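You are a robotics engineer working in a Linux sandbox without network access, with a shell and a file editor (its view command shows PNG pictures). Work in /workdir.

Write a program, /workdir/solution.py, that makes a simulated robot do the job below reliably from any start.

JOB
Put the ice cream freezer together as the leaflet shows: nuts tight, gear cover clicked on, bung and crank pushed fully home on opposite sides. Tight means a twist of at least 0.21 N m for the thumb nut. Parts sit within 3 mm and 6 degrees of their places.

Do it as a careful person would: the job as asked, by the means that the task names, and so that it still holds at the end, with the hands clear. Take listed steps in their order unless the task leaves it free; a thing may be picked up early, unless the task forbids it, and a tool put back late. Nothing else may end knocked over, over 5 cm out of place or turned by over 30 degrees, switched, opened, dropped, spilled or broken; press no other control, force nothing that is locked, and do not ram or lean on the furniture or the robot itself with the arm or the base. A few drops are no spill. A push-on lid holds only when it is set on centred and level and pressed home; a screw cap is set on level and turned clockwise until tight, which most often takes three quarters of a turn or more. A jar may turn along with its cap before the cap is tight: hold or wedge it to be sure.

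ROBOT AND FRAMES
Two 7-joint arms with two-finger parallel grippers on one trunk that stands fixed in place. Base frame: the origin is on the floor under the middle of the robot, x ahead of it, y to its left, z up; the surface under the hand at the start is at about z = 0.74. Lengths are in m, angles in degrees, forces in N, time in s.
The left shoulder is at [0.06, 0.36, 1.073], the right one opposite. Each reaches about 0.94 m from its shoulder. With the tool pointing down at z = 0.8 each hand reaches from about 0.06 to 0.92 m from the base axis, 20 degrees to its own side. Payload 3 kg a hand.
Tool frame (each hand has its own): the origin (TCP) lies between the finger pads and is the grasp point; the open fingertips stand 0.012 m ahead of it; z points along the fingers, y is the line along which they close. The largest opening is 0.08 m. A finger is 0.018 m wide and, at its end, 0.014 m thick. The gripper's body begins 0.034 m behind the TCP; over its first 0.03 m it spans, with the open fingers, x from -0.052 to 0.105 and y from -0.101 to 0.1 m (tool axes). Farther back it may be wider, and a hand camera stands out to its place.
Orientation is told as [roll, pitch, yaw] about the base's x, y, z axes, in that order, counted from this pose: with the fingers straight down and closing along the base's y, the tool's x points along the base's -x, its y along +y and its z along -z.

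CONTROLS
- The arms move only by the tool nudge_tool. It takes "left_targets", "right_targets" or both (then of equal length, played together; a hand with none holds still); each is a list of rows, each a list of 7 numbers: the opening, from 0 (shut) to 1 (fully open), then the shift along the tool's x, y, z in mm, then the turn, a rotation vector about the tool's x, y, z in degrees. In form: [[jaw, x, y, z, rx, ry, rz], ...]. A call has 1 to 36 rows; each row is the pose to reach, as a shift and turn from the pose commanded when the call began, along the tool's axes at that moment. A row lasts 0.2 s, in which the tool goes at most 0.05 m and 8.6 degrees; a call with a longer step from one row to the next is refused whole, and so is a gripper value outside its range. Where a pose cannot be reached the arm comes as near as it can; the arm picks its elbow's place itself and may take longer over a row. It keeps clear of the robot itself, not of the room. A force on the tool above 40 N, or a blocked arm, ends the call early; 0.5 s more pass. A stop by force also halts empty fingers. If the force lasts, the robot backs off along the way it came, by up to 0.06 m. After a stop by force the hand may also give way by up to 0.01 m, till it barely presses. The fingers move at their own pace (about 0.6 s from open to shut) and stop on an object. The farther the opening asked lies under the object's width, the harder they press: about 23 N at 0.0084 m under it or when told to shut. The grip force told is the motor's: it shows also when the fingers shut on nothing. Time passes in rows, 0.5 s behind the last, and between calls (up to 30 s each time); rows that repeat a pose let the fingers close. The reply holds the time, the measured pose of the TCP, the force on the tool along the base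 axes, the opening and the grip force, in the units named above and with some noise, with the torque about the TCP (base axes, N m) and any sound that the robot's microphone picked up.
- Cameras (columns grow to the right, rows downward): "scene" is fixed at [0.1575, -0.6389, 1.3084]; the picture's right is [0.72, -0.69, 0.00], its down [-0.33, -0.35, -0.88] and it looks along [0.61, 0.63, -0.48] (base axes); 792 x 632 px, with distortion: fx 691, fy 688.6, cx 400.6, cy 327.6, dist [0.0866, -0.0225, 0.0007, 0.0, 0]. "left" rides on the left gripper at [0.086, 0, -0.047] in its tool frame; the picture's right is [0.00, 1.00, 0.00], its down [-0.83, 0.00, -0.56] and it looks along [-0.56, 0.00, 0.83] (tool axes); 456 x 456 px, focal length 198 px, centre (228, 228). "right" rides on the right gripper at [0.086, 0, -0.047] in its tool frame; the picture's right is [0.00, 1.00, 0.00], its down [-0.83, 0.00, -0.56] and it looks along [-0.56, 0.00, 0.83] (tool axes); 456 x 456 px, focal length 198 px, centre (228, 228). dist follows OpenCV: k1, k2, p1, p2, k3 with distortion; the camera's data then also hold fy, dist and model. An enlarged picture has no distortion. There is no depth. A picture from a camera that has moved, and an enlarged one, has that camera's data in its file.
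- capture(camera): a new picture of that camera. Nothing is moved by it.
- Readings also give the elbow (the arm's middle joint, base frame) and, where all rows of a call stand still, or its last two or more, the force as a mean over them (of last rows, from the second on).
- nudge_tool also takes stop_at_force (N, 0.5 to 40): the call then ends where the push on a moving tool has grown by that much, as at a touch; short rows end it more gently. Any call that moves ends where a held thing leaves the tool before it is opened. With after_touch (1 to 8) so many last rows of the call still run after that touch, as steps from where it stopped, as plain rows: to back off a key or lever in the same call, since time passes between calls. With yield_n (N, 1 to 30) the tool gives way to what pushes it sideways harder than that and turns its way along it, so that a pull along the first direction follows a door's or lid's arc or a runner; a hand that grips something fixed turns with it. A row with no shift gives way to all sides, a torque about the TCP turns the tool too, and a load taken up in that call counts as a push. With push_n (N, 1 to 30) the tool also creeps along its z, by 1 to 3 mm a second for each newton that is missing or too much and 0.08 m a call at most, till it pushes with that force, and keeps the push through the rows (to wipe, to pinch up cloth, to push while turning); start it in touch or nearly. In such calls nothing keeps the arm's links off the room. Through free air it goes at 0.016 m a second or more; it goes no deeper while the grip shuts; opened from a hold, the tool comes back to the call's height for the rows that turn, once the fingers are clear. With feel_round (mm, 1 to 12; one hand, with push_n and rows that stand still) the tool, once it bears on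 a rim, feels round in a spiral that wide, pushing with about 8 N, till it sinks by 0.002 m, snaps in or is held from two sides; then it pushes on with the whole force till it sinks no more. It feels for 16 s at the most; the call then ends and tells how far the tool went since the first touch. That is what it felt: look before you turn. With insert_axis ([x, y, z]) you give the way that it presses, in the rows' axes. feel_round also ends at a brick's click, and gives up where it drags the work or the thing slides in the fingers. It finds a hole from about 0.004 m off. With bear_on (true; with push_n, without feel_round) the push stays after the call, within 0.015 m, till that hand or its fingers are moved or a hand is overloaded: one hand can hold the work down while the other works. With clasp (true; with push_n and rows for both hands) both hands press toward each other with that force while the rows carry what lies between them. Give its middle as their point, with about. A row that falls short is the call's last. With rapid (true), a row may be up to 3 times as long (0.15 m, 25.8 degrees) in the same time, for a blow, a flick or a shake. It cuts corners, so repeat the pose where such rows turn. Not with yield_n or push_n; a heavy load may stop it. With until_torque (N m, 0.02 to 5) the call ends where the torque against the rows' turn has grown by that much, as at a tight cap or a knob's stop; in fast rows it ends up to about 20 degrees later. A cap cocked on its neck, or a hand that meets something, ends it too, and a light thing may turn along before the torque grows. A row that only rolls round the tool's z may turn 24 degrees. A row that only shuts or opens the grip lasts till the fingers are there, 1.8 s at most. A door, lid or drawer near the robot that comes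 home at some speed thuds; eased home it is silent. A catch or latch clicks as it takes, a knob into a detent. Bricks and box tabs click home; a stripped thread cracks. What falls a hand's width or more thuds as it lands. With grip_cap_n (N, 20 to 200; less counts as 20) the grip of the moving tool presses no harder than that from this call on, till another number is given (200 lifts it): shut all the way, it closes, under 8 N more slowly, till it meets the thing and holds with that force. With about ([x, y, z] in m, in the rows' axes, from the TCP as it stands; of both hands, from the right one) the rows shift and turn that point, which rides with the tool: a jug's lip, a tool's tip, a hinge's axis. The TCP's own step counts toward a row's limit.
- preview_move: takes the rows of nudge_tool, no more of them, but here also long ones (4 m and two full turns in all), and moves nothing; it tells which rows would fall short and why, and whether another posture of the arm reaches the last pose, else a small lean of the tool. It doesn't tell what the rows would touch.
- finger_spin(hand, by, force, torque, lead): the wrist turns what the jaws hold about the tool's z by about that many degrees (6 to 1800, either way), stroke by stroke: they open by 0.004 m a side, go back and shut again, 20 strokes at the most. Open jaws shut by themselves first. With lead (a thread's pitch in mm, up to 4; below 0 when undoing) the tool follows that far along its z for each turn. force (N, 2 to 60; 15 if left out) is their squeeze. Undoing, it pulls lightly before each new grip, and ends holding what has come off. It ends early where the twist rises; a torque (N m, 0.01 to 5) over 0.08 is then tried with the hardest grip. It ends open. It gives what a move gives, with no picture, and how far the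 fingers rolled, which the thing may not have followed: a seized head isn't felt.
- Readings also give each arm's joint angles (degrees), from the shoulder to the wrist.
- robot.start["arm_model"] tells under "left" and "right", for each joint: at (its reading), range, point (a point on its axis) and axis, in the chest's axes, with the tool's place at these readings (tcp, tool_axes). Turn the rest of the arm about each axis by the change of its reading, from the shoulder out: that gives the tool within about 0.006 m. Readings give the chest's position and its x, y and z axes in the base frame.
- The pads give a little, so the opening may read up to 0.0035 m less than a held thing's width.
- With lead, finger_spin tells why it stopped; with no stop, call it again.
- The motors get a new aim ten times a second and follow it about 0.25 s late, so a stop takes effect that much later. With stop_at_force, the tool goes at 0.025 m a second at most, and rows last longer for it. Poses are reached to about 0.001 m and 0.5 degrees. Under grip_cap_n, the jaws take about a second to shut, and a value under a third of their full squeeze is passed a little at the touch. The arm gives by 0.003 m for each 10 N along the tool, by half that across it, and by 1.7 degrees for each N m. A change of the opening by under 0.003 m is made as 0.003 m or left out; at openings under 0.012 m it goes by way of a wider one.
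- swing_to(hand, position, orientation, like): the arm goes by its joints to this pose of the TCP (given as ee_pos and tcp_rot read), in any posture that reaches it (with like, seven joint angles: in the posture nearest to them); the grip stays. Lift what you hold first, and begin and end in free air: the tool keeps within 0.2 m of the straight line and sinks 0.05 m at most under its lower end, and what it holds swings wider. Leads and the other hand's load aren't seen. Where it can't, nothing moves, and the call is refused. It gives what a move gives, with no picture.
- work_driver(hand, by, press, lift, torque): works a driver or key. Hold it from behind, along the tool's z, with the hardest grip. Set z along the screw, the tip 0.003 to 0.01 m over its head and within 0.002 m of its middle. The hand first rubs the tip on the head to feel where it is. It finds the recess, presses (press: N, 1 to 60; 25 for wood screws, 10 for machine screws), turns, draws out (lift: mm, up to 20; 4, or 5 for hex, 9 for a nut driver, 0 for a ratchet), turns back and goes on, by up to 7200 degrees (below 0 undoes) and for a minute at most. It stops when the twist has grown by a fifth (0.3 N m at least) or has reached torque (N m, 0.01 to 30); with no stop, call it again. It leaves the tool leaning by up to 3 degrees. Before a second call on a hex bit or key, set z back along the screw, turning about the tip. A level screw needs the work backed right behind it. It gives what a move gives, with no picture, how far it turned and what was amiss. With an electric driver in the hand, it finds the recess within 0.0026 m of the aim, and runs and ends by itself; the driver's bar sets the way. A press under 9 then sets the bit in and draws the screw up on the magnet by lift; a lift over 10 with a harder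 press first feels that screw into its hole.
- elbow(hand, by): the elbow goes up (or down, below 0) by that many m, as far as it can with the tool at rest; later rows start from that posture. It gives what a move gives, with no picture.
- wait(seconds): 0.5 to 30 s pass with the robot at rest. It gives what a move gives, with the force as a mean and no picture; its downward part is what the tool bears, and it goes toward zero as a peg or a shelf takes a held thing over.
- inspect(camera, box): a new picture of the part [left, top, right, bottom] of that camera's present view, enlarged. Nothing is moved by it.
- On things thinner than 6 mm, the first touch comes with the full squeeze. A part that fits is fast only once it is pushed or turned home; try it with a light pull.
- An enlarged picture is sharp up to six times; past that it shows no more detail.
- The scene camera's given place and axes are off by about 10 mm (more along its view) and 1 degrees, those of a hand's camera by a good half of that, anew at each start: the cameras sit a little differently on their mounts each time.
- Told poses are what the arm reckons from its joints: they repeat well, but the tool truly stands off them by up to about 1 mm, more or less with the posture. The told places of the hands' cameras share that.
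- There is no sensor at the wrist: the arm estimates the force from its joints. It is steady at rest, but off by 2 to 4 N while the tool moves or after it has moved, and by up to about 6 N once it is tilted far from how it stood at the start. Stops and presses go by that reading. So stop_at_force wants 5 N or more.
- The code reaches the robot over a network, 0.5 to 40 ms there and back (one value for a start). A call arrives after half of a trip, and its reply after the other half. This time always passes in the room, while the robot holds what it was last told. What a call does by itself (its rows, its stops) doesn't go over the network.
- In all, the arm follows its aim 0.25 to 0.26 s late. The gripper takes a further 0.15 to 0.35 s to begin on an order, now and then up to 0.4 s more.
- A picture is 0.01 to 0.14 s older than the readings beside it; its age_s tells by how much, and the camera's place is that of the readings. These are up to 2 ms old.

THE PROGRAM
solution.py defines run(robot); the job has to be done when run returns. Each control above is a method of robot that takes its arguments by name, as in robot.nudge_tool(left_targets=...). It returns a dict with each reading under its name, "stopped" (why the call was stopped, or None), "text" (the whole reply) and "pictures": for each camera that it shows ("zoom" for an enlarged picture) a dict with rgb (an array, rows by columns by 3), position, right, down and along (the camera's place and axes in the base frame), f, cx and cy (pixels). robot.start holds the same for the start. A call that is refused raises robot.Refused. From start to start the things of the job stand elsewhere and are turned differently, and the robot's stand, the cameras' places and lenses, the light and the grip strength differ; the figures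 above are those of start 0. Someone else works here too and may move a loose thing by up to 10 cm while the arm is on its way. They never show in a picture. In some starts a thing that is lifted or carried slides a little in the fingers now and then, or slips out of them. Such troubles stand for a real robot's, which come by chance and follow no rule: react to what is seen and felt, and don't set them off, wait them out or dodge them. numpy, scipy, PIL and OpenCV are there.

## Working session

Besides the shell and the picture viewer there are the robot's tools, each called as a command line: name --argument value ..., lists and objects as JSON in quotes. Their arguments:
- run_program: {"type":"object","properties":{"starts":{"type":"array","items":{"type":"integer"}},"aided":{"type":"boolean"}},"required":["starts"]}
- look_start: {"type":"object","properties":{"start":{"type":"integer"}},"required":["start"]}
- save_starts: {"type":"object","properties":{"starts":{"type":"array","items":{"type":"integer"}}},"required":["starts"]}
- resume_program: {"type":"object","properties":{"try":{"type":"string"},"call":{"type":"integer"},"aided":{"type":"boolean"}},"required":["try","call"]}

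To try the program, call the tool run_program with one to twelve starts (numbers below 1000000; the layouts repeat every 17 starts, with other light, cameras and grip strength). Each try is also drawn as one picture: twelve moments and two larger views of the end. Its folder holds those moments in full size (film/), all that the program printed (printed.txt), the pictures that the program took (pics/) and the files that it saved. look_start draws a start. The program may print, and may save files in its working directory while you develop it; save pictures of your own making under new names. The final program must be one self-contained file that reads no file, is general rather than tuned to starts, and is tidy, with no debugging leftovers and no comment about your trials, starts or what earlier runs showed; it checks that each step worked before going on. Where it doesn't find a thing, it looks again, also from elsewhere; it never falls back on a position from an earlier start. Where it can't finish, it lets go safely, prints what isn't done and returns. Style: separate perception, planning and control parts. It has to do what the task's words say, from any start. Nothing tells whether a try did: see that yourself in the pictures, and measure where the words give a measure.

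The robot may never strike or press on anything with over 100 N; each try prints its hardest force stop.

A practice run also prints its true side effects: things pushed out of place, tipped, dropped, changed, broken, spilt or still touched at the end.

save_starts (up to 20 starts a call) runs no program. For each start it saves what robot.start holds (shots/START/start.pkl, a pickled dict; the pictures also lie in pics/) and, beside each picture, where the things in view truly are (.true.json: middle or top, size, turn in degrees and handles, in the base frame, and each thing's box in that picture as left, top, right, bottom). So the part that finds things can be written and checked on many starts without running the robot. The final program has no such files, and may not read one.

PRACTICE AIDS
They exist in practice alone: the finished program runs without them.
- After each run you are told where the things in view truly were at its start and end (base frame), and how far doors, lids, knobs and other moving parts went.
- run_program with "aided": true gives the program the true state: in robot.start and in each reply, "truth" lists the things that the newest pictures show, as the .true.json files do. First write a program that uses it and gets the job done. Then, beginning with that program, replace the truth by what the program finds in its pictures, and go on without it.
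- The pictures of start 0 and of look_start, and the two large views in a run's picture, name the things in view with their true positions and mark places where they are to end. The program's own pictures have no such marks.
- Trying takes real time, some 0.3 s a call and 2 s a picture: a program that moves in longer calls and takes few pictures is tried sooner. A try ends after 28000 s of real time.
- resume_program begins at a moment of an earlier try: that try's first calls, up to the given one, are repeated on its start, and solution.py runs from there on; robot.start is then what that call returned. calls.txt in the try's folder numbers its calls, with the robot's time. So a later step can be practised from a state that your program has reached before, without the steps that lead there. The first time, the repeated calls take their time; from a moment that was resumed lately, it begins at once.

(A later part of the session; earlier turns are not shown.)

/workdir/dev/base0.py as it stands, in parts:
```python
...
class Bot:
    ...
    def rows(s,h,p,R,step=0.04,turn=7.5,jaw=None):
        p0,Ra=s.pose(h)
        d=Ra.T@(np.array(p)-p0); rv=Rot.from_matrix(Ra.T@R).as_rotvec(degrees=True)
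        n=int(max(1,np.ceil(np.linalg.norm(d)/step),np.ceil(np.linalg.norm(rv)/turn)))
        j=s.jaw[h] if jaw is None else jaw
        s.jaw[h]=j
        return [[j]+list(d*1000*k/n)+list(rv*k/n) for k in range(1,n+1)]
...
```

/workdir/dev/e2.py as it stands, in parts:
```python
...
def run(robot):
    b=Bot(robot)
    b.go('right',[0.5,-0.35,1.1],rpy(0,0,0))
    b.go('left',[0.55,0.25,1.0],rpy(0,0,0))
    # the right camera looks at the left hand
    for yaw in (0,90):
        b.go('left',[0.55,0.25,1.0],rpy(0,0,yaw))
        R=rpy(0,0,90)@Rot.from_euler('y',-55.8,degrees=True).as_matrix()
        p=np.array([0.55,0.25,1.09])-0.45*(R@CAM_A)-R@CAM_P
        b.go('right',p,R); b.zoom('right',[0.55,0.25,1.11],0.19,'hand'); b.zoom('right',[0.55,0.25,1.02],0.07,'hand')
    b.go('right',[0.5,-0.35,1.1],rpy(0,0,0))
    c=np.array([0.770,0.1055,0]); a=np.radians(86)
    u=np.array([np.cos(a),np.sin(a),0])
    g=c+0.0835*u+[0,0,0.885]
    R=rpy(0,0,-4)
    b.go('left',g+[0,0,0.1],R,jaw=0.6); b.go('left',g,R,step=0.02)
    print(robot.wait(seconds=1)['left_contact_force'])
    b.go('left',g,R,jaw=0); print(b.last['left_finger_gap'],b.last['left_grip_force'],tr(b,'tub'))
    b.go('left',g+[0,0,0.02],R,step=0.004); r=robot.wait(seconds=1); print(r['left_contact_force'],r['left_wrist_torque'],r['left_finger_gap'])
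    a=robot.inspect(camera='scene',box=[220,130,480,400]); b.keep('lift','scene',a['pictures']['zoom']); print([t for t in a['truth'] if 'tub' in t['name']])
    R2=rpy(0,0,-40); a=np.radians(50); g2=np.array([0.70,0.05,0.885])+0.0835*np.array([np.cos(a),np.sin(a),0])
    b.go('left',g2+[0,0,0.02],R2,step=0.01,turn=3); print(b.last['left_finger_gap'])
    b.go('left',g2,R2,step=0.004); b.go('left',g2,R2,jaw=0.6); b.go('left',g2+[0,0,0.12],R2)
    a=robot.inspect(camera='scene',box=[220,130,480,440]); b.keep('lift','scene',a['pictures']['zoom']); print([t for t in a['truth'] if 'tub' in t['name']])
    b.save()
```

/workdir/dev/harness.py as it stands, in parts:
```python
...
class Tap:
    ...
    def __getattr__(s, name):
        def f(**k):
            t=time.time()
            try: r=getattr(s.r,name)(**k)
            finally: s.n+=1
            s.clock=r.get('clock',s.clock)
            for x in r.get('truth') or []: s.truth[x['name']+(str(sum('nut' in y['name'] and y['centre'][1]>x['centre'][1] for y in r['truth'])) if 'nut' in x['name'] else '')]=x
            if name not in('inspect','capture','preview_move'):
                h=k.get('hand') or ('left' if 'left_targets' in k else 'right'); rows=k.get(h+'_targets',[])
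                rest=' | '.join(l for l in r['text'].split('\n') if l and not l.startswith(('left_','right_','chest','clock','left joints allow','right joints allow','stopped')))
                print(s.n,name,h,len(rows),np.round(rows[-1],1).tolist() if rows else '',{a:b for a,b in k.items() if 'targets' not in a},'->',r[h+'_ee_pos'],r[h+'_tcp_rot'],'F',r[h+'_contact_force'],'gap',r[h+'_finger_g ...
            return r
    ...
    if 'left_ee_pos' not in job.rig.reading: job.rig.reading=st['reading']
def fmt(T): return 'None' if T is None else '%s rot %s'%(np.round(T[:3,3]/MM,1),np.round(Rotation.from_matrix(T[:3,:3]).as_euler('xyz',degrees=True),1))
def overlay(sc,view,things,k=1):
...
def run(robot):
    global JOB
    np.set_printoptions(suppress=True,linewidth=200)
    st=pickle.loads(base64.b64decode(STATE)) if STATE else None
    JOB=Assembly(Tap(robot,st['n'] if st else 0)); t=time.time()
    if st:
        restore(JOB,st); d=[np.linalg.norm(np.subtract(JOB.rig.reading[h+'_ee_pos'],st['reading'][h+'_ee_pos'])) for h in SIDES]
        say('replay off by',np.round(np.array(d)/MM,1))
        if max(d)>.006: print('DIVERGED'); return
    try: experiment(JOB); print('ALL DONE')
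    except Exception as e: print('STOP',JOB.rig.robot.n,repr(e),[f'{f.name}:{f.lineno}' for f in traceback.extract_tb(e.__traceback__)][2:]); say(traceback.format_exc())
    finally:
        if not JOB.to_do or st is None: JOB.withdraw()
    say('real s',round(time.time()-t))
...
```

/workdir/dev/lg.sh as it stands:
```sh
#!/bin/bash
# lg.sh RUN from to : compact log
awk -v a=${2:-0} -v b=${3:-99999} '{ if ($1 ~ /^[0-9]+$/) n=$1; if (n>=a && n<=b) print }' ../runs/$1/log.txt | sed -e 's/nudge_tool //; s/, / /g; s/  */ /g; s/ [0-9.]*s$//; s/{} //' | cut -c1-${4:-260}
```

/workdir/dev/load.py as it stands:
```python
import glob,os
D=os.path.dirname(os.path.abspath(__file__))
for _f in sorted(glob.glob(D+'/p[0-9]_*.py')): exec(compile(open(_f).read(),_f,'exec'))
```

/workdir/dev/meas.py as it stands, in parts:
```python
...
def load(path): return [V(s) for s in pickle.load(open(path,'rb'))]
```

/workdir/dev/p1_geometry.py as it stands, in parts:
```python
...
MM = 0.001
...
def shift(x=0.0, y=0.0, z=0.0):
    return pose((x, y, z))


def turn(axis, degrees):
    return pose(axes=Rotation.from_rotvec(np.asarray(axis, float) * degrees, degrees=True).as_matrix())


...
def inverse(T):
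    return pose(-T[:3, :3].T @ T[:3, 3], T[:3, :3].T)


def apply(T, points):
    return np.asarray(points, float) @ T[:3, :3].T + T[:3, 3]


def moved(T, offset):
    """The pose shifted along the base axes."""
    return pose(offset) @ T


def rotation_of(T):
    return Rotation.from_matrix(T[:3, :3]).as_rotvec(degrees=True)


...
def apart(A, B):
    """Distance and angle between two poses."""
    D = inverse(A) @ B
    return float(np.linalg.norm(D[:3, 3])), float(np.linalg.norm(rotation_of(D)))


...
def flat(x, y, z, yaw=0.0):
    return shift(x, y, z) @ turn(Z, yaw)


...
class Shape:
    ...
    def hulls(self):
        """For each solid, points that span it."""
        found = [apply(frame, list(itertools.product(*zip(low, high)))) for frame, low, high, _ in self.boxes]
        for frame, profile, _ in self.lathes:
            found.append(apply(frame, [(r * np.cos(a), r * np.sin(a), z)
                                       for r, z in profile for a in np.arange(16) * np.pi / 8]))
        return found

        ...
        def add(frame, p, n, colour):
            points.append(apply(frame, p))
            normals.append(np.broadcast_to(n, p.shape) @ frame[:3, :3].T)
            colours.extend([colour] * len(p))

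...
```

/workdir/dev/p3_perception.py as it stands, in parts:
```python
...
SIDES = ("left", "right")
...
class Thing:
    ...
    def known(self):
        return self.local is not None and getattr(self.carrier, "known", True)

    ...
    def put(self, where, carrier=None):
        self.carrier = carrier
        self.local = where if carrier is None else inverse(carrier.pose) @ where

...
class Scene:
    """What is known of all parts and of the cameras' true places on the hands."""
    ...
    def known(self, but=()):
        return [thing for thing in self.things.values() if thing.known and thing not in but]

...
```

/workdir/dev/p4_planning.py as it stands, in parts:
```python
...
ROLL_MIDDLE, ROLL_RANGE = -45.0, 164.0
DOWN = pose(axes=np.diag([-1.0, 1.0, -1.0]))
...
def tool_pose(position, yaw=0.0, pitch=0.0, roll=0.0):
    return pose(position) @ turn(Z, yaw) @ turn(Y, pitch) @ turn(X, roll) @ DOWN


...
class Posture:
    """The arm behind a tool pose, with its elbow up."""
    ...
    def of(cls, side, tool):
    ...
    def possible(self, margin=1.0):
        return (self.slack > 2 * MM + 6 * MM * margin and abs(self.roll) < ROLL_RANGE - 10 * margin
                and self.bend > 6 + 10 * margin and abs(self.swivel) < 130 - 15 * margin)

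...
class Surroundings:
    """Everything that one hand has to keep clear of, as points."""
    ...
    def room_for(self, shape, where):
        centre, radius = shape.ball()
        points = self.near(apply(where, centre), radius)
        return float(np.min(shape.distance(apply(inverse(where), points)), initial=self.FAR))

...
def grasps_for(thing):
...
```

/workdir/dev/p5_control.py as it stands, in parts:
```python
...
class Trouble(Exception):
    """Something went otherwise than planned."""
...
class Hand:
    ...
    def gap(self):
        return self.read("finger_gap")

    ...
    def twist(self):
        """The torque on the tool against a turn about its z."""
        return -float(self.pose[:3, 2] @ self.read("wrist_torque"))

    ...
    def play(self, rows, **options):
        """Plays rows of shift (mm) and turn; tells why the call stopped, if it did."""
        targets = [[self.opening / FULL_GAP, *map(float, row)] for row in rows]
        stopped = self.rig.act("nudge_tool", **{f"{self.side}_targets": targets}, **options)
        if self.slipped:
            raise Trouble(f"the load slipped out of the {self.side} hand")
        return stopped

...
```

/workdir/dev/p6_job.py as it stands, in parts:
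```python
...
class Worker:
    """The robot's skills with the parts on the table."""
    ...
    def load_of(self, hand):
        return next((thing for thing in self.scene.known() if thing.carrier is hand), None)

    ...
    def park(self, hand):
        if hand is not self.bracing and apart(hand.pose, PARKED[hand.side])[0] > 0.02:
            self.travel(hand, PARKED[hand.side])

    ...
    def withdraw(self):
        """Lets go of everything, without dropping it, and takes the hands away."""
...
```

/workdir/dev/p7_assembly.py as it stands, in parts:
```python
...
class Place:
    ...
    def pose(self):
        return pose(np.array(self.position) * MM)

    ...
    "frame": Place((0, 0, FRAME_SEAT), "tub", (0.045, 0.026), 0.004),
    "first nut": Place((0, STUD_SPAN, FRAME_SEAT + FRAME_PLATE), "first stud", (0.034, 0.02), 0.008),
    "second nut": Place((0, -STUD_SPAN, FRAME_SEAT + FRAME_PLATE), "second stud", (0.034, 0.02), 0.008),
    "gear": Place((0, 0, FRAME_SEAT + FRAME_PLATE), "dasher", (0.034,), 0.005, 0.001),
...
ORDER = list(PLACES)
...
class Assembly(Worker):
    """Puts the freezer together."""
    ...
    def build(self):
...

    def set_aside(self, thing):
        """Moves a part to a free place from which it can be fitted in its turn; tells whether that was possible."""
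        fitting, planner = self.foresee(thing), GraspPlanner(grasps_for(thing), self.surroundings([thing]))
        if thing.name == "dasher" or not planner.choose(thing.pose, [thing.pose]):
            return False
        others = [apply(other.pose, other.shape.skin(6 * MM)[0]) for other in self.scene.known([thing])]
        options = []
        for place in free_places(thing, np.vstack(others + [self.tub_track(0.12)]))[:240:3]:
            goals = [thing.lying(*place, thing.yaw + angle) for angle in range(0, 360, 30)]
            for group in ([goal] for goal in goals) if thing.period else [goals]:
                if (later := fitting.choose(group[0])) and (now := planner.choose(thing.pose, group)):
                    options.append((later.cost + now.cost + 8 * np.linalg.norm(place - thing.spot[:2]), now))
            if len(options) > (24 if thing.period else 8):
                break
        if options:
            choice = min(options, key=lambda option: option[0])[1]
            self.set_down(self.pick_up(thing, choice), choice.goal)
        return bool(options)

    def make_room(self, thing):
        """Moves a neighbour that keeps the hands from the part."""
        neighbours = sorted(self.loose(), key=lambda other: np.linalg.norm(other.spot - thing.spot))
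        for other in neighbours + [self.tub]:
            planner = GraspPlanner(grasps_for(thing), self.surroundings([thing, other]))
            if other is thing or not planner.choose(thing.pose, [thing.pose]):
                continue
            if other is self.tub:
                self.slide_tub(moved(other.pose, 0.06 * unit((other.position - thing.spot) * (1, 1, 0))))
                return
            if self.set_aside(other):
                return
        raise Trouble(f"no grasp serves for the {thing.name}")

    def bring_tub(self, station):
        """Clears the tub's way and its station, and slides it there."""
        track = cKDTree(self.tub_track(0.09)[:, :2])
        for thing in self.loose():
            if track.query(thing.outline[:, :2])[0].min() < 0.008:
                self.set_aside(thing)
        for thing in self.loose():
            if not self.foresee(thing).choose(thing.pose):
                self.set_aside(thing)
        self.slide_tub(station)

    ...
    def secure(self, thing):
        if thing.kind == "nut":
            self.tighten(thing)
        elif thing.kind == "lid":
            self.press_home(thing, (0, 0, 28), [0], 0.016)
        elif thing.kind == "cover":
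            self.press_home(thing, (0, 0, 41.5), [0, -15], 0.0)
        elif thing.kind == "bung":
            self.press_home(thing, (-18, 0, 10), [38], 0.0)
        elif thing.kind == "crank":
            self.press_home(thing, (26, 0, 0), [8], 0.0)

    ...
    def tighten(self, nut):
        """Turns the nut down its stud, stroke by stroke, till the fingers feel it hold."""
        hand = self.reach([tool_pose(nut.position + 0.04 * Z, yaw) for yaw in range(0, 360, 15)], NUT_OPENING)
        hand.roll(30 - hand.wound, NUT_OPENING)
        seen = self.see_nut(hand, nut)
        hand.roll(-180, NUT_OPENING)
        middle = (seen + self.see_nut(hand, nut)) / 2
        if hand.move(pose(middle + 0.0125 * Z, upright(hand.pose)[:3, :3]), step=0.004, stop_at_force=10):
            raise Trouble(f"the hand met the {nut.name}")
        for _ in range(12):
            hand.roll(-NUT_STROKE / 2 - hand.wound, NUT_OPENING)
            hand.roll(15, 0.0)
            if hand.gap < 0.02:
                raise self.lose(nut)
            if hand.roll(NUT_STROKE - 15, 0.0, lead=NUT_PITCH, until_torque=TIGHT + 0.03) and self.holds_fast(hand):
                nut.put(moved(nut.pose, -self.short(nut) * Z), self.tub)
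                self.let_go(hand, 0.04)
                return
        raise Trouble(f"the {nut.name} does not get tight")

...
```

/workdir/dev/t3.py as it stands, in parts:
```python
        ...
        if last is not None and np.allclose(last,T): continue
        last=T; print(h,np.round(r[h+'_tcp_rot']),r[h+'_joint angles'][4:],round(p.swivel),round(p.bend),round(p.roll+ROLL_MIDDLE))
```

```bash
cd /workdir/dev; ./lg.sh 030_start1 486 540 300
```

```text
488 right 21 [0.8 559.2 -214.7 -48.7 -0.7 4.7 19.8] -> [0.4213 -0.5015 1.1192] [-0.1 4.6 25.3] F [-1.4 0.3 1.1] gap 0.0599 0 t 784.1
489 left 18 [0.4 -443.4 -248.7 96.0 10.7 6.6 -70.5] -> [0.7062 0.0903 0.9848] [0.2 12.3 45.8] F [-0.8 0.6 0.7] gap 0.0303 0 t 789.2
# agree tub [0.84 0.95] [670.9 52.2 740.6] rot [ -0. -0.1 -133.9] v13
491 left 3 [0.4 -10.9 -1.3 48.1 0.2 -0.2 -0.3] {'stop_at_force': 10} -> [0.7067 0.09 0.9362] [-0.2 12.4 46.2] F [0.8 0.1 1.5] gap 0.0303 0 t 792.0
492 left 5 [0.4 8.3 -0.6 2.5 -0.3 -0.3 0.1] {'stop_at_force': 6} -> [0.703 0.0852 0.9359] [0.2 11.6 46.3] F [3.2 4.3 0.0] gap 0.0307 0 t 793.5
## [492] grip crank right [ 642.6 -293.8 755. ] rot [180. 0. -67.9]
493 right 15 [0.5 -311.5 93.8 269.3 3.4 -3.9 -86.7] -> [0.6423 -0.2941 0.8249] [0.1 -0.1 112.0] F [-0.7 -1.2 0.3] gap 0.0422 0 t 797.0
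# agree crank [0.81 0.91] [ 640.5 -285.7 752. ] rot [ 90. -0. -67.7] v14
495 right 2 [0.5 -0.4 -1.5 34.9 0.1 0.1 -0.3] -> [0.644 -0.2928 0.7903] [-0.1 -0.1 112.3] F [-0.5 -0.1 -0.1] gap 0.0422 0 t 798.1
496 right 2 [0.5 0.2 0.6 27.3 -0.1 0.1 -0.0] {'stop_at_force': 10} -> [0.6423 -0.293 0.7625] [-0.1 -0.1 112.3] F [-1.0 -1.1 -0.3] gap 0.0422 0 t 799.7
497 right 1 [0.5 0.6 -1.1 7.5 -0.1 0.1 -0.0] {'stop_at_force': 10} -> [0.6445 -0.2929 0.7551] [-0.1 -0.1 112.3] F [-1.6 0.3 1.3] gap 0.0422 0 t 800.5
498 right 2 [0.0 0.0 0.0 0.0 0.0 0.0 0.0] -> [0.6447 -0.2929 0.7551] [0.1 0.0 112.4] F [-0.9 0.7 -0.3] gap 0.0229 39 t 802.4
499 right 3 [0.0 0.0 0.0 -10.0 0.0 0.0 0.0] -> [0.6445 -0.2934 0.7655] [0.3 -0.1 112.3] F [-1.5 -0.6 -2.3] gap 0.0229 40 t 803.5
500 right 3 [0.0 -0.0 0.1 -20.0 0.0 0.0 0.0] -> [0.644 -0.2932 0.7854] [0.3 0.0 112.3] F [-1.3 -0.3 -1.1] gap 0.0229 39 t 804.7
# agree crank [0.79 0.88] right [-8.6 -0. 3. ] rot [-89.7 0.3 0.6] v15
502 right 15 [0.0 -237.5 -0.5 -154.5 -78.8 -52.2 51.2] -> [0.5547 -0.073 0.939] [90.1 -0.4 45.9] F [-4.2 -3.3 -2.7] gap 0.0229 40 t 808.4
503 right 1 [0.0 -0.3 0.9 -0.3 -0.3 -0.2 0.2] -> [0.5549 -0.0728 0.9398] [90.6 0.0 45.9] F [-5.9 -3.8 -2.0] gap 0.0229 39 t 809.1
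# agree crank [0.79 0.82] right [-8. -1.1 2.6] rot [-89.4 -0.1 0.6] v16
# agree tub [0.78 0.91] [670.6 49.5 739.1] rot [ 0.6 -1. -133.3] v18
# agree frame [0.79 0.83] tub [ 0.5 0.2 177.7] rot [ 0.2 -0.1 0.1] v20
506 right 1 [0.0 -1.4 2.3 -1.2 0.5 0.8 0.6] -> [0.5568 -0.0728 0.9417] [89.9 0.5 46.4] F [-4.6 -3.8 -3.0] gap 0.0229 39 t 810.9
507 right 3 [0.0 -12.1 0.3 0.2 -0.2 0.3 0.1] -> [0.5648 -0.0634 0.9424] [89.9 0.5 46.4] F [-3.6 -4.3 -1.7] gap 0.0229 39 t 812.0
# agree crank [0.78 0.84] right [-7.9 -0.7 2.4] rot [-89.6 0. 0.7] v22
# agree tub [0.8 0.72] [670.1 49.6 740.5] rot [ 0. -0.5 -133.8] v24
# agree frame [0.7 0.72] tub [ -0.4 0.8 177.8] rot [ 0.1 -0.1 -0.4] v26
510 right 1 [0.0 1.4 -0.9 -0.3 -0.6 -0.7 -0.5] -> [0.5641 -0.0648 0.9418] [90.7 0.3 46.0] F [-3.6 -3.2 -2.3] gap 0.0229 39 t 813.8
511 right 19 [0.0 -28.1 -0.4 0.3 0.2 -0.3 -0.3] {'stop_at_force': 14} -> [0.583 -0.0442 0.9403] [90.5 0.0 45.7] F [-6.6 -4.8 -6.4] gap 0.0229 39 t 818.1
## [511] release crank [16.2 -0.3 -1. ] rot [-0.1 -0.2 -0.1]
512 right 2 [0.5 0.0 0.0 0.0 0.0 0.0 0.0] -> [0.5832 -0.044 0.9402] [90.5 0.0 45.7] F [-4.9 -4.0 -0.6] gap 0.0377 0 t 819.8
513 right 2 [0.5 -0.0 0.0 -15.0 0.0 0.0 0.0] -> [0.594 -0.0544 0.9404] [90.5 0.0 45.7] F [-3.7 -4.1 -2.2] gap 0.0377 0 t 820.8
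514 right 2 [0.5 -0.0 -0.0 -25.0 0.0 0.0 0.0] -> [0.612 -0.0715 0.9403] [90.4 0.0 45.7] F [-3.0 -3.3 -1.1] gap 0.0377 0 t 821.7
515 right 16 [0.2 42.8 -0.5 42.0 90.2 -5.9 -6.7] -> [0.5524 -0.073 0.9406] [0.1 -8.1 46.4] F [-1.5 -0.2 -0.4] gap 0.0137 0 t 825.5
516 right 2 [0.0 0.0 0.0 0.0 0.0 0.0 0.0] -> [0.5517 -0.0736 0.9405] [0.1 -8.1 46.4] F [-0.9 -1.0 0.1] gap 0.0 30 t 826.7
517 right 2 [0.0 -9.5 0.3 -8.8 0.0 0.0 0.0] -> [0.5577 -0.0668 0.9507] [0.1 -8.1 46.4] F [-1.0 -0.6 -1.0] gap 0.0 30 t 827.6
518 right 35 [0.0 -50.6 -0.3 7.8 0.0 0.0 0.0] {'stop_at_force': 32} -> [0.581 -0.0446 0.9496] [0.2 -7.4 46.2] F [-4.2 -2.3 -1.5] gap 0.0 30 t 834.1 stopped in row 30 (right hand): FORCE; the commanded pose now lies on the row's line as far along as the tool got
519 right 3 [0.0 19.8 0.0 -2.7 0.0 0.0 0.0] -> [0.5673 -0.0584 0.9493] [0.0 -8.3 46.2] F [-1.7 -0.8 -0.3] gap 0.0 30 t 835.2
520 right 2 [0.5 0.0 0.0 0.0 0.0 0.0 0.0] -> [0.5672 -0.0584 0.9493] [0.0 -8.3 46.2] F [-1.7 -0.7 -0.4] gap 0.04 0 t 836.6
521 left 1 [0.4 -7.9 -0.1 -1.5 0.0 0.0 0.0] -> [0.7143 0.0978 0.9377] [0.1 11.1 46.5] F [1.0 -0.2 -1.5] gap 0.0303 0 t 837.3
522 left 4 [0.4 13.5 0.1 -68.7 0.0 0.0 0.0] -> [0.7136 0.0976 1.0078] [0.1 11.0 46.5] F [1.2 0.9 -1.5] gap 0.0303 0 t 838.6
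523 left 18 [0.4 -66.7 490.2 -126.4 -9.9 -5.3 70.8] -> [0.4202 0.5 1.1191] [-0.4 4.8 -25.1] F [0.9 -1.1 -1.1] gap 0.0303 0 t 843.0
524 right 4 [0.8 -49.4 1.2 -89.9 0.2 8.3 1.2] -> [0.5908 -0.0317 1.046] [-0.1 0.1 44.8] F [-1.7 -0.2 -1.1] gap 0.0599 0 t 844.4
# agree tub [0.85 0.73] [676.6 58.8 740.4] rot [ -0. -0.2 -133.5] v28
# agree crank [0.87 0.69] tub [105.3 0.4 197.8] rot [-0.1 -0.2 0.2] v30
## [526] DONE crank [105.3 0.4 197.8] rot [-0.1 -0.2 0.2] short -0.3 clicks 1
## [526] TRUTH wooden freezer tub [0.676 0.058 0.839] -133.0 0 [0.74 0.939]
## [526] TRUTH freezer crank [0.587 -0.036 0.903] -133.0 2 [0.853 0.953]
## [526] checkpoint recover_526
527 wait right 0 {'seconds': 1} -> [0.5906 -0.0316 1.0457] [-0.1 0.0 44.8] F [-1.8 -0.4 -1.6] gap 0.0599 0 t 846.4
528 left 2 [0.5 0.0 0.0 0.0 0.0 0.0 0.0] -> [0.4201 0.5003 1.1193] [-0.3 4.9 -25.0] F [1.1 -0.4 0.2] gap 0.0425 0 t 847.8
529 right 2 [0.9 0.0 0.0 0.0 0.0 0.0 0.0] -> [0.5906 -0.0317 1.0457] [-0.1 0.0 44.8] F [-1.8 -0.5 -1.6] gap 0.0722 0 t 848.9
530 right 18 [0.9 451.0 -212.2 -73.9 -1.0 5.0 19.8] -> [0.4212 -0.5002 1.121] [0.0 5.0 25.3] F [-1.5 0.2 -0.8] gap 0.0722 0 t 853.1
## [530] real s 348
```

View /workdir/runs/030_start1/film.png

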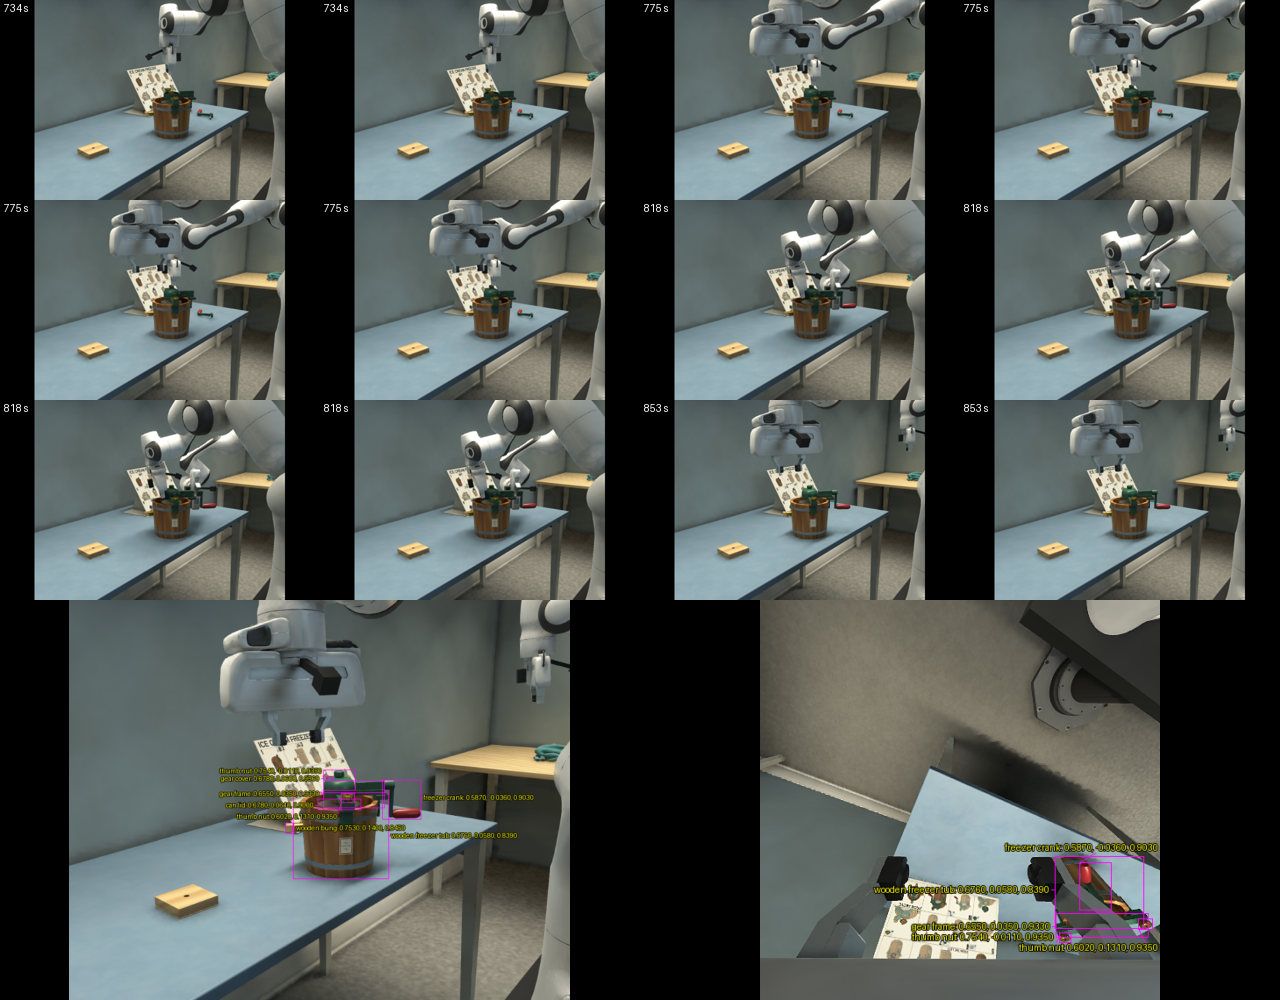

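```bash
cd /workdir/dev; cat t1.py; python3 - <<'E'
import json,glob
print(glob.glob('../shots/0/pics/*'))
d=json.load(open(glob.glob('../shots/0/pics/000_scene*.true.json')[0]))
print(json.dumps(d)[:1500])
E
cat ../runs/030_start1/calls.txt | tail -5
```

```text
from load import *
import pickle,sys,time
from base0 import rpy
def true_pose(t):
    n=t['name'].split()[-1]; x,y,z=t['centre']
    T=flat(x,y,t['foot_top_z'][0],t['yaw'])
    if n=='frame': T=T@shift(-.035)
    if n=='tub': T=T@shift(-.003)
    if n=='crank': T=flat(x,y,.752,t['yaw'])@turn(X,90)@shift(-.028,0,.036)
    return n,T
def views_of(S,sc):
    out=[];st=None
    for s in S:
        r=s['read']
        if s['tag']=='wide': st=Stance(s['hand'],{h:pose(r[h+'_ee_pos'],rpy(*r[h+'_tcp_rot'])) for h in SIDES},{h:r[h+'_finger_gap'] for h in SIDES})
        v=sc.view(s['pic'],st); v.tag=s['tag']; out.append(v)
    return out
if __name__=='__main__':
  for st in map(int,sys.argv[1:]):
    S=pickle.load(open(f'../runs/007_start{st}/shots.pkl','rb')); sc=Scene(); V=views_of(S,sc)
    tr=[true_pose(t) for t in S[0]['all']]
    def err(th):
        if not th.known: return 'NONE'
        c=[T for n,T in tr if n==th.name.split()[-1]] or [np.eye(4)]; T=min(c,key=lambda T:np.linalg.norm(T[:3,3]-th.position))
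        return '%s %.1f'%(np.round((th.position-T[:3,3])[:2]/MM,1),wrap(heading(th.pose)-heading(T),th.period) if th.period else 0)
    W=[v for v in V if v.tag=='wide']; t=time.time()
    ok=sc.find_tub(W); print('start',st,'tub',err(sc['tub']),np.round(sc.agreement(sc['tub'],W),2) if ok else '',round(time.time()-t,1),'noise',np.round([W[0].noise,W[3].noise],2))
    sc.calibrate([sc['tub']],[v for v in V if v.tag in('wide','tub')]); print(' ',err(sc['tub']),{h:(np.round(m[:3]/MM,1),np.round(np.degrees(m[3:]),2)) for h,m in sc.mounts.items()})
    for th in list(sc.things.values())[1:]:
        t=time.time(); ok=sc.find(th,W); print('  ',th.name,err(th),np.round(sc.agreement(th,W),2) if ok else '',round(time.time()-t,1))
['../shots/0/pics/000_scene.png', '../shots/0/pics/000_left.json', '../shots/0/pics/000_left.png', '../shots/0/pics/000_scene.json', '../shots/0/pics/000_scene.true.json', '../shots/0/pics/000_right.true.json', '../shots/0/pics/000_right.png', '../shots/0/pics/000_left.true.json', '../shots/0/pics/000_right.json']
{"time_s": 0.0, "things": [{"name": "wooden freezer tub", "centre": [0.77, 0.102, 0.839], "size": [0.226, 0.232, 0.199], "yaw": -94.0, "tilt": 0, "foot_top_z": [0.74, 0.939], "box": [270, 214, 406, 374]}, {"name": "cream can", "centre": [0.816, 0.296, 0.81], "size": [0.092, 0.092, 0.14], "yaw": -102.0, "tilt": 0, "foot_top_z": [0.74, 0.88], "box": [264, 217, 319, 311]}, {"name": "dasher", "centre": [0.861, 0.423, 0.841], "size": [0.081, 0.081, 0.194], "yaw": -85.0, "tilt": 0, "foot_top_z": [0.744, 0.938], "box": [253, 173, 288, 268]}, {"name": "can lid", "centre": [0.674, 0.299, 0.754], "size": [0.103, 0.103, 0.028], "yaw": -87.0, "tilt": 0, "foot_top_z": [0.74, 0.768], "box": [197, 306, 259, 341]}, {"name": "gear frame", "centre": [0.75, -0.122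, 0.755], "size": [0.144, 0.236, 0.031], "yaw": -95.0, "tilt": 0, "foot_top_z": [0.74, 0.771], "box": [354, 363, 492, 440]}, {"name": "drive gear", "centre": [0.661, 0.439, 0.751], "size": [0.058, 0.058, 0.022], "yaw": -73.0, "tilt": 0, "foot_top_z": [0.74, 0.762], "box": [163, 287, 195, 308]}, {"name": "freezer crank", "centre": [0.599, -0.276, 0.752], "size": [0.134, 0.024, 0.096], "yaw": -83.0, "tilt": 90, "foot_top_z": [0.74, 0.764], "box": [386, 491, 529, 550]}, {"name": "wooden bung", "centre": [0.583, 0.291, 0.75], "size": [0.037, 0.02, 0.02], "yaw": -81.0, "tilt": 0, "foot_top_z": [0.74, 0.76], "box": [168, 332, 191, 348]}, {"name": "gear cover", "centre": [0.788, -0.272, 0.761], "size": [0.075, 0.075, 0.042], "yaw": 33.0, "til
526 844.4 s inspect
527 846.4 s wait
528 847.8 s nudge_tool
529 848.9 s nudge_tool
530 853.1 s nudge_tool
```

```bash
cd /workdir/dev; export OMP_NUM_THREADS=1; cat > mock.py <<'E'
# kinematic dry run: perfect perception, no physics
exec(open('load.py').read())
import json,sys,time,traceback
np.set_printoptions(suppress=True,linewidth=200)
def fmt(T): return '%s rot %s'%(np.round(T[:3,3]/MM).astype(int),np.round(Rotation.from_matrix(T[:3,:3]).as_euler('xyz',degrees=True)).astype(int))
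def true_pose(t):
    n=t['name'].split()[-1]; x,y,z=t['centre']
    T=flat(x,y,t['foot_top_z'][0],t['yaw'])
    if n=='frame': T=T@shift(-.035)
    if n=='tub': T=T@shift(-.003)
    if n=='crank': T=flat(x,y,.752,t['yaw'])@turn(X,90)@shift(-.028,0,.036)
    return n,T
def layout(k):
    seen={}
    for f in glob.glob(f'../shots/{k}/pics/000_*.true.json'):
        for t in json.load(open(f))['things']: seen[t['name'],tuple(t['centre'])]=t
    out={}
    for t in sorted(seen.values(),key=lambda t:t['centre'][1]):
        n,T=true_pose(t)
        if n=='nut': n='second nut' if 'first nut' in out else 'first nut'
        out[n]=T
    if 'block' not in out: out['block']=moved(out['dasher'],-.004*Z)
    return out
class Fake:
    class Refused(Exception): pass
    def __init__(s):
        s.T={'left':tool_pose((.516,.283,1.079)),'right':tool_pose((.66,-.19,1.139))}; s.gap={h:.08 for h in SIDES}; s.n=0; s.rows=0; s.pics=0; s.flags=[]; s.j7={h:0 for h in SIDES}; s.start=s.read()
    def read(s,stop=None):
        r={'stopped':stop,'text':'heard: click'}
        for h in SIDES:
            r[h+'_ee_pos']=s.T[h][:3,3]; r[h+'_tcp_rot']=Rotation.from_matrix((s.T[h]@DOWN)[:3,:3]).as_euler('xyz',degrees=True); r[h+'_finger_gap']=s.gap[h]
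            r[h+'_joint angles']=[0]*6+[Posture.of(h,s.T[h]).roll+ROLL_MIDDLE]; r[h+'_wrist_torque']=-.4*s.T[h][:3,2]; r[h+'_contact_force']=np.zeros(3)
        return r
    def wait(s,**k): return s.read()
    def nudge_tool(s,**k):
        s.n+=1; h='left' if 'left_targets' in k else 'right'; rows=np.array(k[h+'_targets']); T0=s.T[h]; prev=T0; s.rows+=len(rows)
        assert 1<=len(rows)<=36,len(rows)
        hand=J.hands[h]; load=J.load_of(hand)
        for row in rows:
            T=T0@twist(np.r_[row[1:4]*MM,np.radians(row[4:])]); d,a=apart(prev,T); r=rotation_of(inverse(prev)@T)
            assert d<=.05 and (a<=8.6 or (a<=24.001 and abs(r[2])>.99*a and d<.002)),(d,a)
            p=Posture.of(h,T)
            if not p.possible(0): s.flags.append((s.n,h,'posture slack %.0f bend %.0f roll %.0f swivel %.0f'%(p.slack/MM,p.bend,p.roll,p.swivel),where()))
            prev=T
            if load is None or load.name!='tub': pass
            s.T[h]=T
        if 'until_torque' in k: return s.read('torque')
        if k.get('stop_at_force',0)>30: return s.read('force')
        w=rows[-1][0]*.08
        if w<1e-6:
            near=[(apart(s.T[h],t.pose@g.tool)[0],g.width) for t in J.scene.known() if t.kind not in('stud','block') for g in grasps_for(t)] if s.gap[h]>0 and not load else []
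            w=s.gap[h] if load else min(near)[1] if near and min(near)[0]<.004 else 0
        s.gap[h]=w
        return s.read()
def where(): return '>'.join(f.name for f in traceback.extract_stack() if f.name in('fit','plan','bring_tub','slide_tub','set_aside','make_room','insert','brace','tighten','press_home','review','grip','park','travel','let_go','set_down','pick_up','recover','search','right','turn_over'))
LOG=[]
def wrapm(cls,name,f):
    o=getattr(cls,name)
    def g(*a,**k): f(*a,**k); return o(*a,**k)
    setattr(cls,name,g)
wrapm(Worker,'grip',lambda s,h,t,g:LOG.append('%s/%s'%(t.name.replace(' nut',''),h.side[0])))
wrapm(Worker,'set_down',lambda s,h,w,c=None:LOG.append('(down %d,%d)'%tuple(w[:2,3]/MM)))
def _tr(s,*a): Exception.__init__(s,*a); LOG.append('!!%s [%s]'%(a[0],where()))
Trouble.__init__=_tr
def _look(s,h,*a): s.rig.robot.pics+=len(a); return []
Worker.look=_look
Scene.confirm=lambda s,*a,**k:True
Scene.track=lambda s,*a,**k:True
Scene.track_fitted=lambda s,*a,**k:True
Scene.find=lambda s,t,v:(t.put(s.last[t]),True)[1]
def displace(sc,rng,t):
    others=Surroundings([(o.shape,o.pose) for o in sc.known([t]) if o.carrier is not t])
    for _ in range(50):
        a=rng.uniform(0,6.28); w=moved(t.pose,rng.uniform(.04,.1)*np.array([np.cos(a),np.sin(a),0])); o=apply(w,np.vstack(t.shape.hulls()))
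        if others.room_for(t.shape,w)>.005 and o[:,0].min()>.53 and o[:,0].max()<.93: t.put(w); return 'moved %s to %s'%(t.name,fmt(w))
def dry(k,seed=0):
    global J
    LOG.clear(); R=Fake(); J=Assembly(R); sc=J.scene; t=time.time(); note=''
    def survey():
        for n,T in layout(k).items():
            if n in sc.things: sc[n].put(T)
        sc['dasher'].put(sc['dasher'].pose,sc['block'])
        if seed:
            rng=np.random.RandomState(seed*100+k)
            for n in rng.choice([n for n in ORDER if n!='dasher'],2,replace=False): LOG.append(str(displace(sc,rng,sc[n])))
        for h in J.hands.values(): J.park(h)
    J.survey=survey; J.search=lambda t:(_ for _ in ()).throw(RuntimeError('lost '+t.name))
    J.persist=lambda task,*a,tries=0:task(*a)
    try: J.build(); J.withdraw(); res='ok'
    except Exception as e: res='FAIL %r %s'%(e,[f'{f.name}:{f.lineno}' for f in traceback.extract_tb(e.__traceback__)][-4:])
    print(f'layout {k}/{seed}: {res} calls {R.n} rows {R.rows} pics {R.pics} {time.time()-t:.0f}s\n   ',' '.join(LOG))
    seen=set()
    for f in R.flags:
        if f[0] not in seen: seen.add(f[0]); print('    flag',*f)
    sys.stdout.flush()
if __name__=='__main__':
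    for a in sys.argv[1:]:
        dry(*map(int,a.split('/')))
E
(python3 mock.py 0 1 2 3 4 5 6 7 8 > /tmp/m1.txt 2>&1 &) ; timeout 560 python3 mock.py 9 10 11 12 13 14 15 16 > /tmp/m2.txt 2>&1; cat /tmp/m1.txt /tmp/m2.txt
```

```text
layout 0/0: FAIL Trouble('no clear way for the left hand') ['set_aside:197', 'g:59', 'set_down:165', 'travel:45'] calls 9 rows 54 pics 2 4s
    first/l (down 610,-140) !!no clear way for the left hand [fit>plan>bring_tub>set_aside>set_down>travel]
layout 1/0: ok calls 293 rows 1693 pics 103 24s
    first/l (down 570,-100) second/l (down 670,240) tub/l bung/l tub/l can/l dasher/l lid/l frame/r first/r second/l gear/l cover/r crank/r
layout 2/0: FAIL Trouble('no grasp serves for the bung') ['build:101', '<lambda>:88', 'fit:107', 'plan:239'] calls 59 rows 219 pics 14 33s
    first/l (down 610,-120) tub/l can/l (down 770,300) can/l (down 770,300) can/l (down 770,300) !!no grasp serves for the bung [fit>plan]
layout 3/0: ok calls 306 rows 1764 pics 106 29s
    bung/l (down 570,216) first/l (down 630,-140) second/l (down 690,259) tub/l bung/l tub/l can/l dasher/l lid/l frame/r first/r second/l gear/l cover/r crank/r
layout 4/0: ok calls 294 rows 1697 pics 103 26s
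    first/l (down 630,-100) second/l (down 690,240) tub/l bung/l tub/l can/l dasher/l lid/l frame/r first/r second/l gear/l cover/r crank/r
layout 5/0: ok calls 305 rows 1725 pics 106 25s
    bung/l (down 672,256) first/l (down 610,-120) second/l (down 630,220) tub/l bung/l tub/l can/l dasher/l lid/l frame/r first/r second/l gear/l cover/r crank/r
layout 6/0: FAIL Trouble('no grasp serves for the dasher') ['build:101', '<lambda>:88', 'fit:107', 'plan:239'] calls 140 rows 676 pics 40 36s
    first/r (down 710,-180) second/l (down 610,220) tub/l lid/l (down 690,300) bung/l tub/l can/l lid/l (down 690,300) lid/l (down 690,300) lid/l (down 690,300) !!no grasp serves for the dasher [fit>plan]
layout 7/0: FAIL Trouble('no clear way for the left hand') ['<lambda>:88', 'fit:111', 'insert:283', 'travel:45'] calls 180 rows 1021 pics 63 20s
    first/l (down 610,-120) tub/l bung/l tub/l can/l dasher/l lid/l frame/r first/r second/l !!no clear way for the left hand [fit>insert>travel]
layout 8/0: ok calls 294 rows 1747 pics 103 31s
    first/l (down 570,-100) second/l (down 670,259) tub/l bung/l tub/l can/l dasher/l lid/l frame/r first/r second/l gear/l cover/r crank/r
layout 9/0: ok calls 305 rows 1785 pics 106 30s
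    first/l (down 690,240) can/l (down 750,440) second/l (down 630,220) tub/l bung/l tub/l can/l dasher/l lid/l frame/r first/l second/l gear/l cover/r crank/r
layout 10/0: ok calls 307 rows 1743 pics 106 28s
    bung/l (down 569,236) first/l (down 570,-100) second/l (down 630,220) tub/l bung/l tub/l can/l dasher/l lid/l frame/r first/r second/l gear/l cover/r crank/r
layout 11/0: FAIL Trouble('no grasp serves for the bung') ['build:101', '<lambda>:88', 'fit:107', 'plan:239'] calls 59 rows 223 pics 14 45s
    first/l (down 610,-160) tub/l lid/l (down 650,360) lid/l (down 670,360) lid/l (down 670,360) !!no grasp serves for the bung [fit>plan]
layout 12/0: FAIL Trouble('no grasp serves for the bung') ['build:101', '<lambda>:88', 'fit:107', 'plan:239'] calls 71 rows 248 pics 17 37s
    first/l (down 590,-100) second/l (down 590,220) tub/l can/l (down 790,279) can/l (down 790,279) can/l (down 790,279) !!no grasp serves for the bung [fit>plan]
layout 13/0: ok calls 293 rows 1678 pics 103 28s
    first/l (down 590,-160) second/l (down 630,220) tub/l bung/l tub/l can/l dasher/l lid/l frame/r first/r second/l gear/l cover/r crank/r
layout 14/0: ok calls 293 rows 1682 pics 103 26s
    first/l (down 590,-100) second/l (down 630,259) tub/l bung/l tub/l can/l dasher/l lid/l frame/r first/r second/l gear/l cover/r crank/r
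layout 15/0: ok calls 293 rows 1705 pics 103 27s
    first/l (down 610,-120) second/l (down 650,240) tub/l bung/l tub/l can/l dasher/l lid/l frame/r first/r second/l gear/l cover/r crank/r
layout 16/0: ok calls 293 rows 1681 pics 103 31s
    first/l (down 570,-100) second/l (down 610,220) tub/l bung/l tub/l can/l dasher/l lid/l frame/r first/r second/l gear/l cover/r crank/r
```

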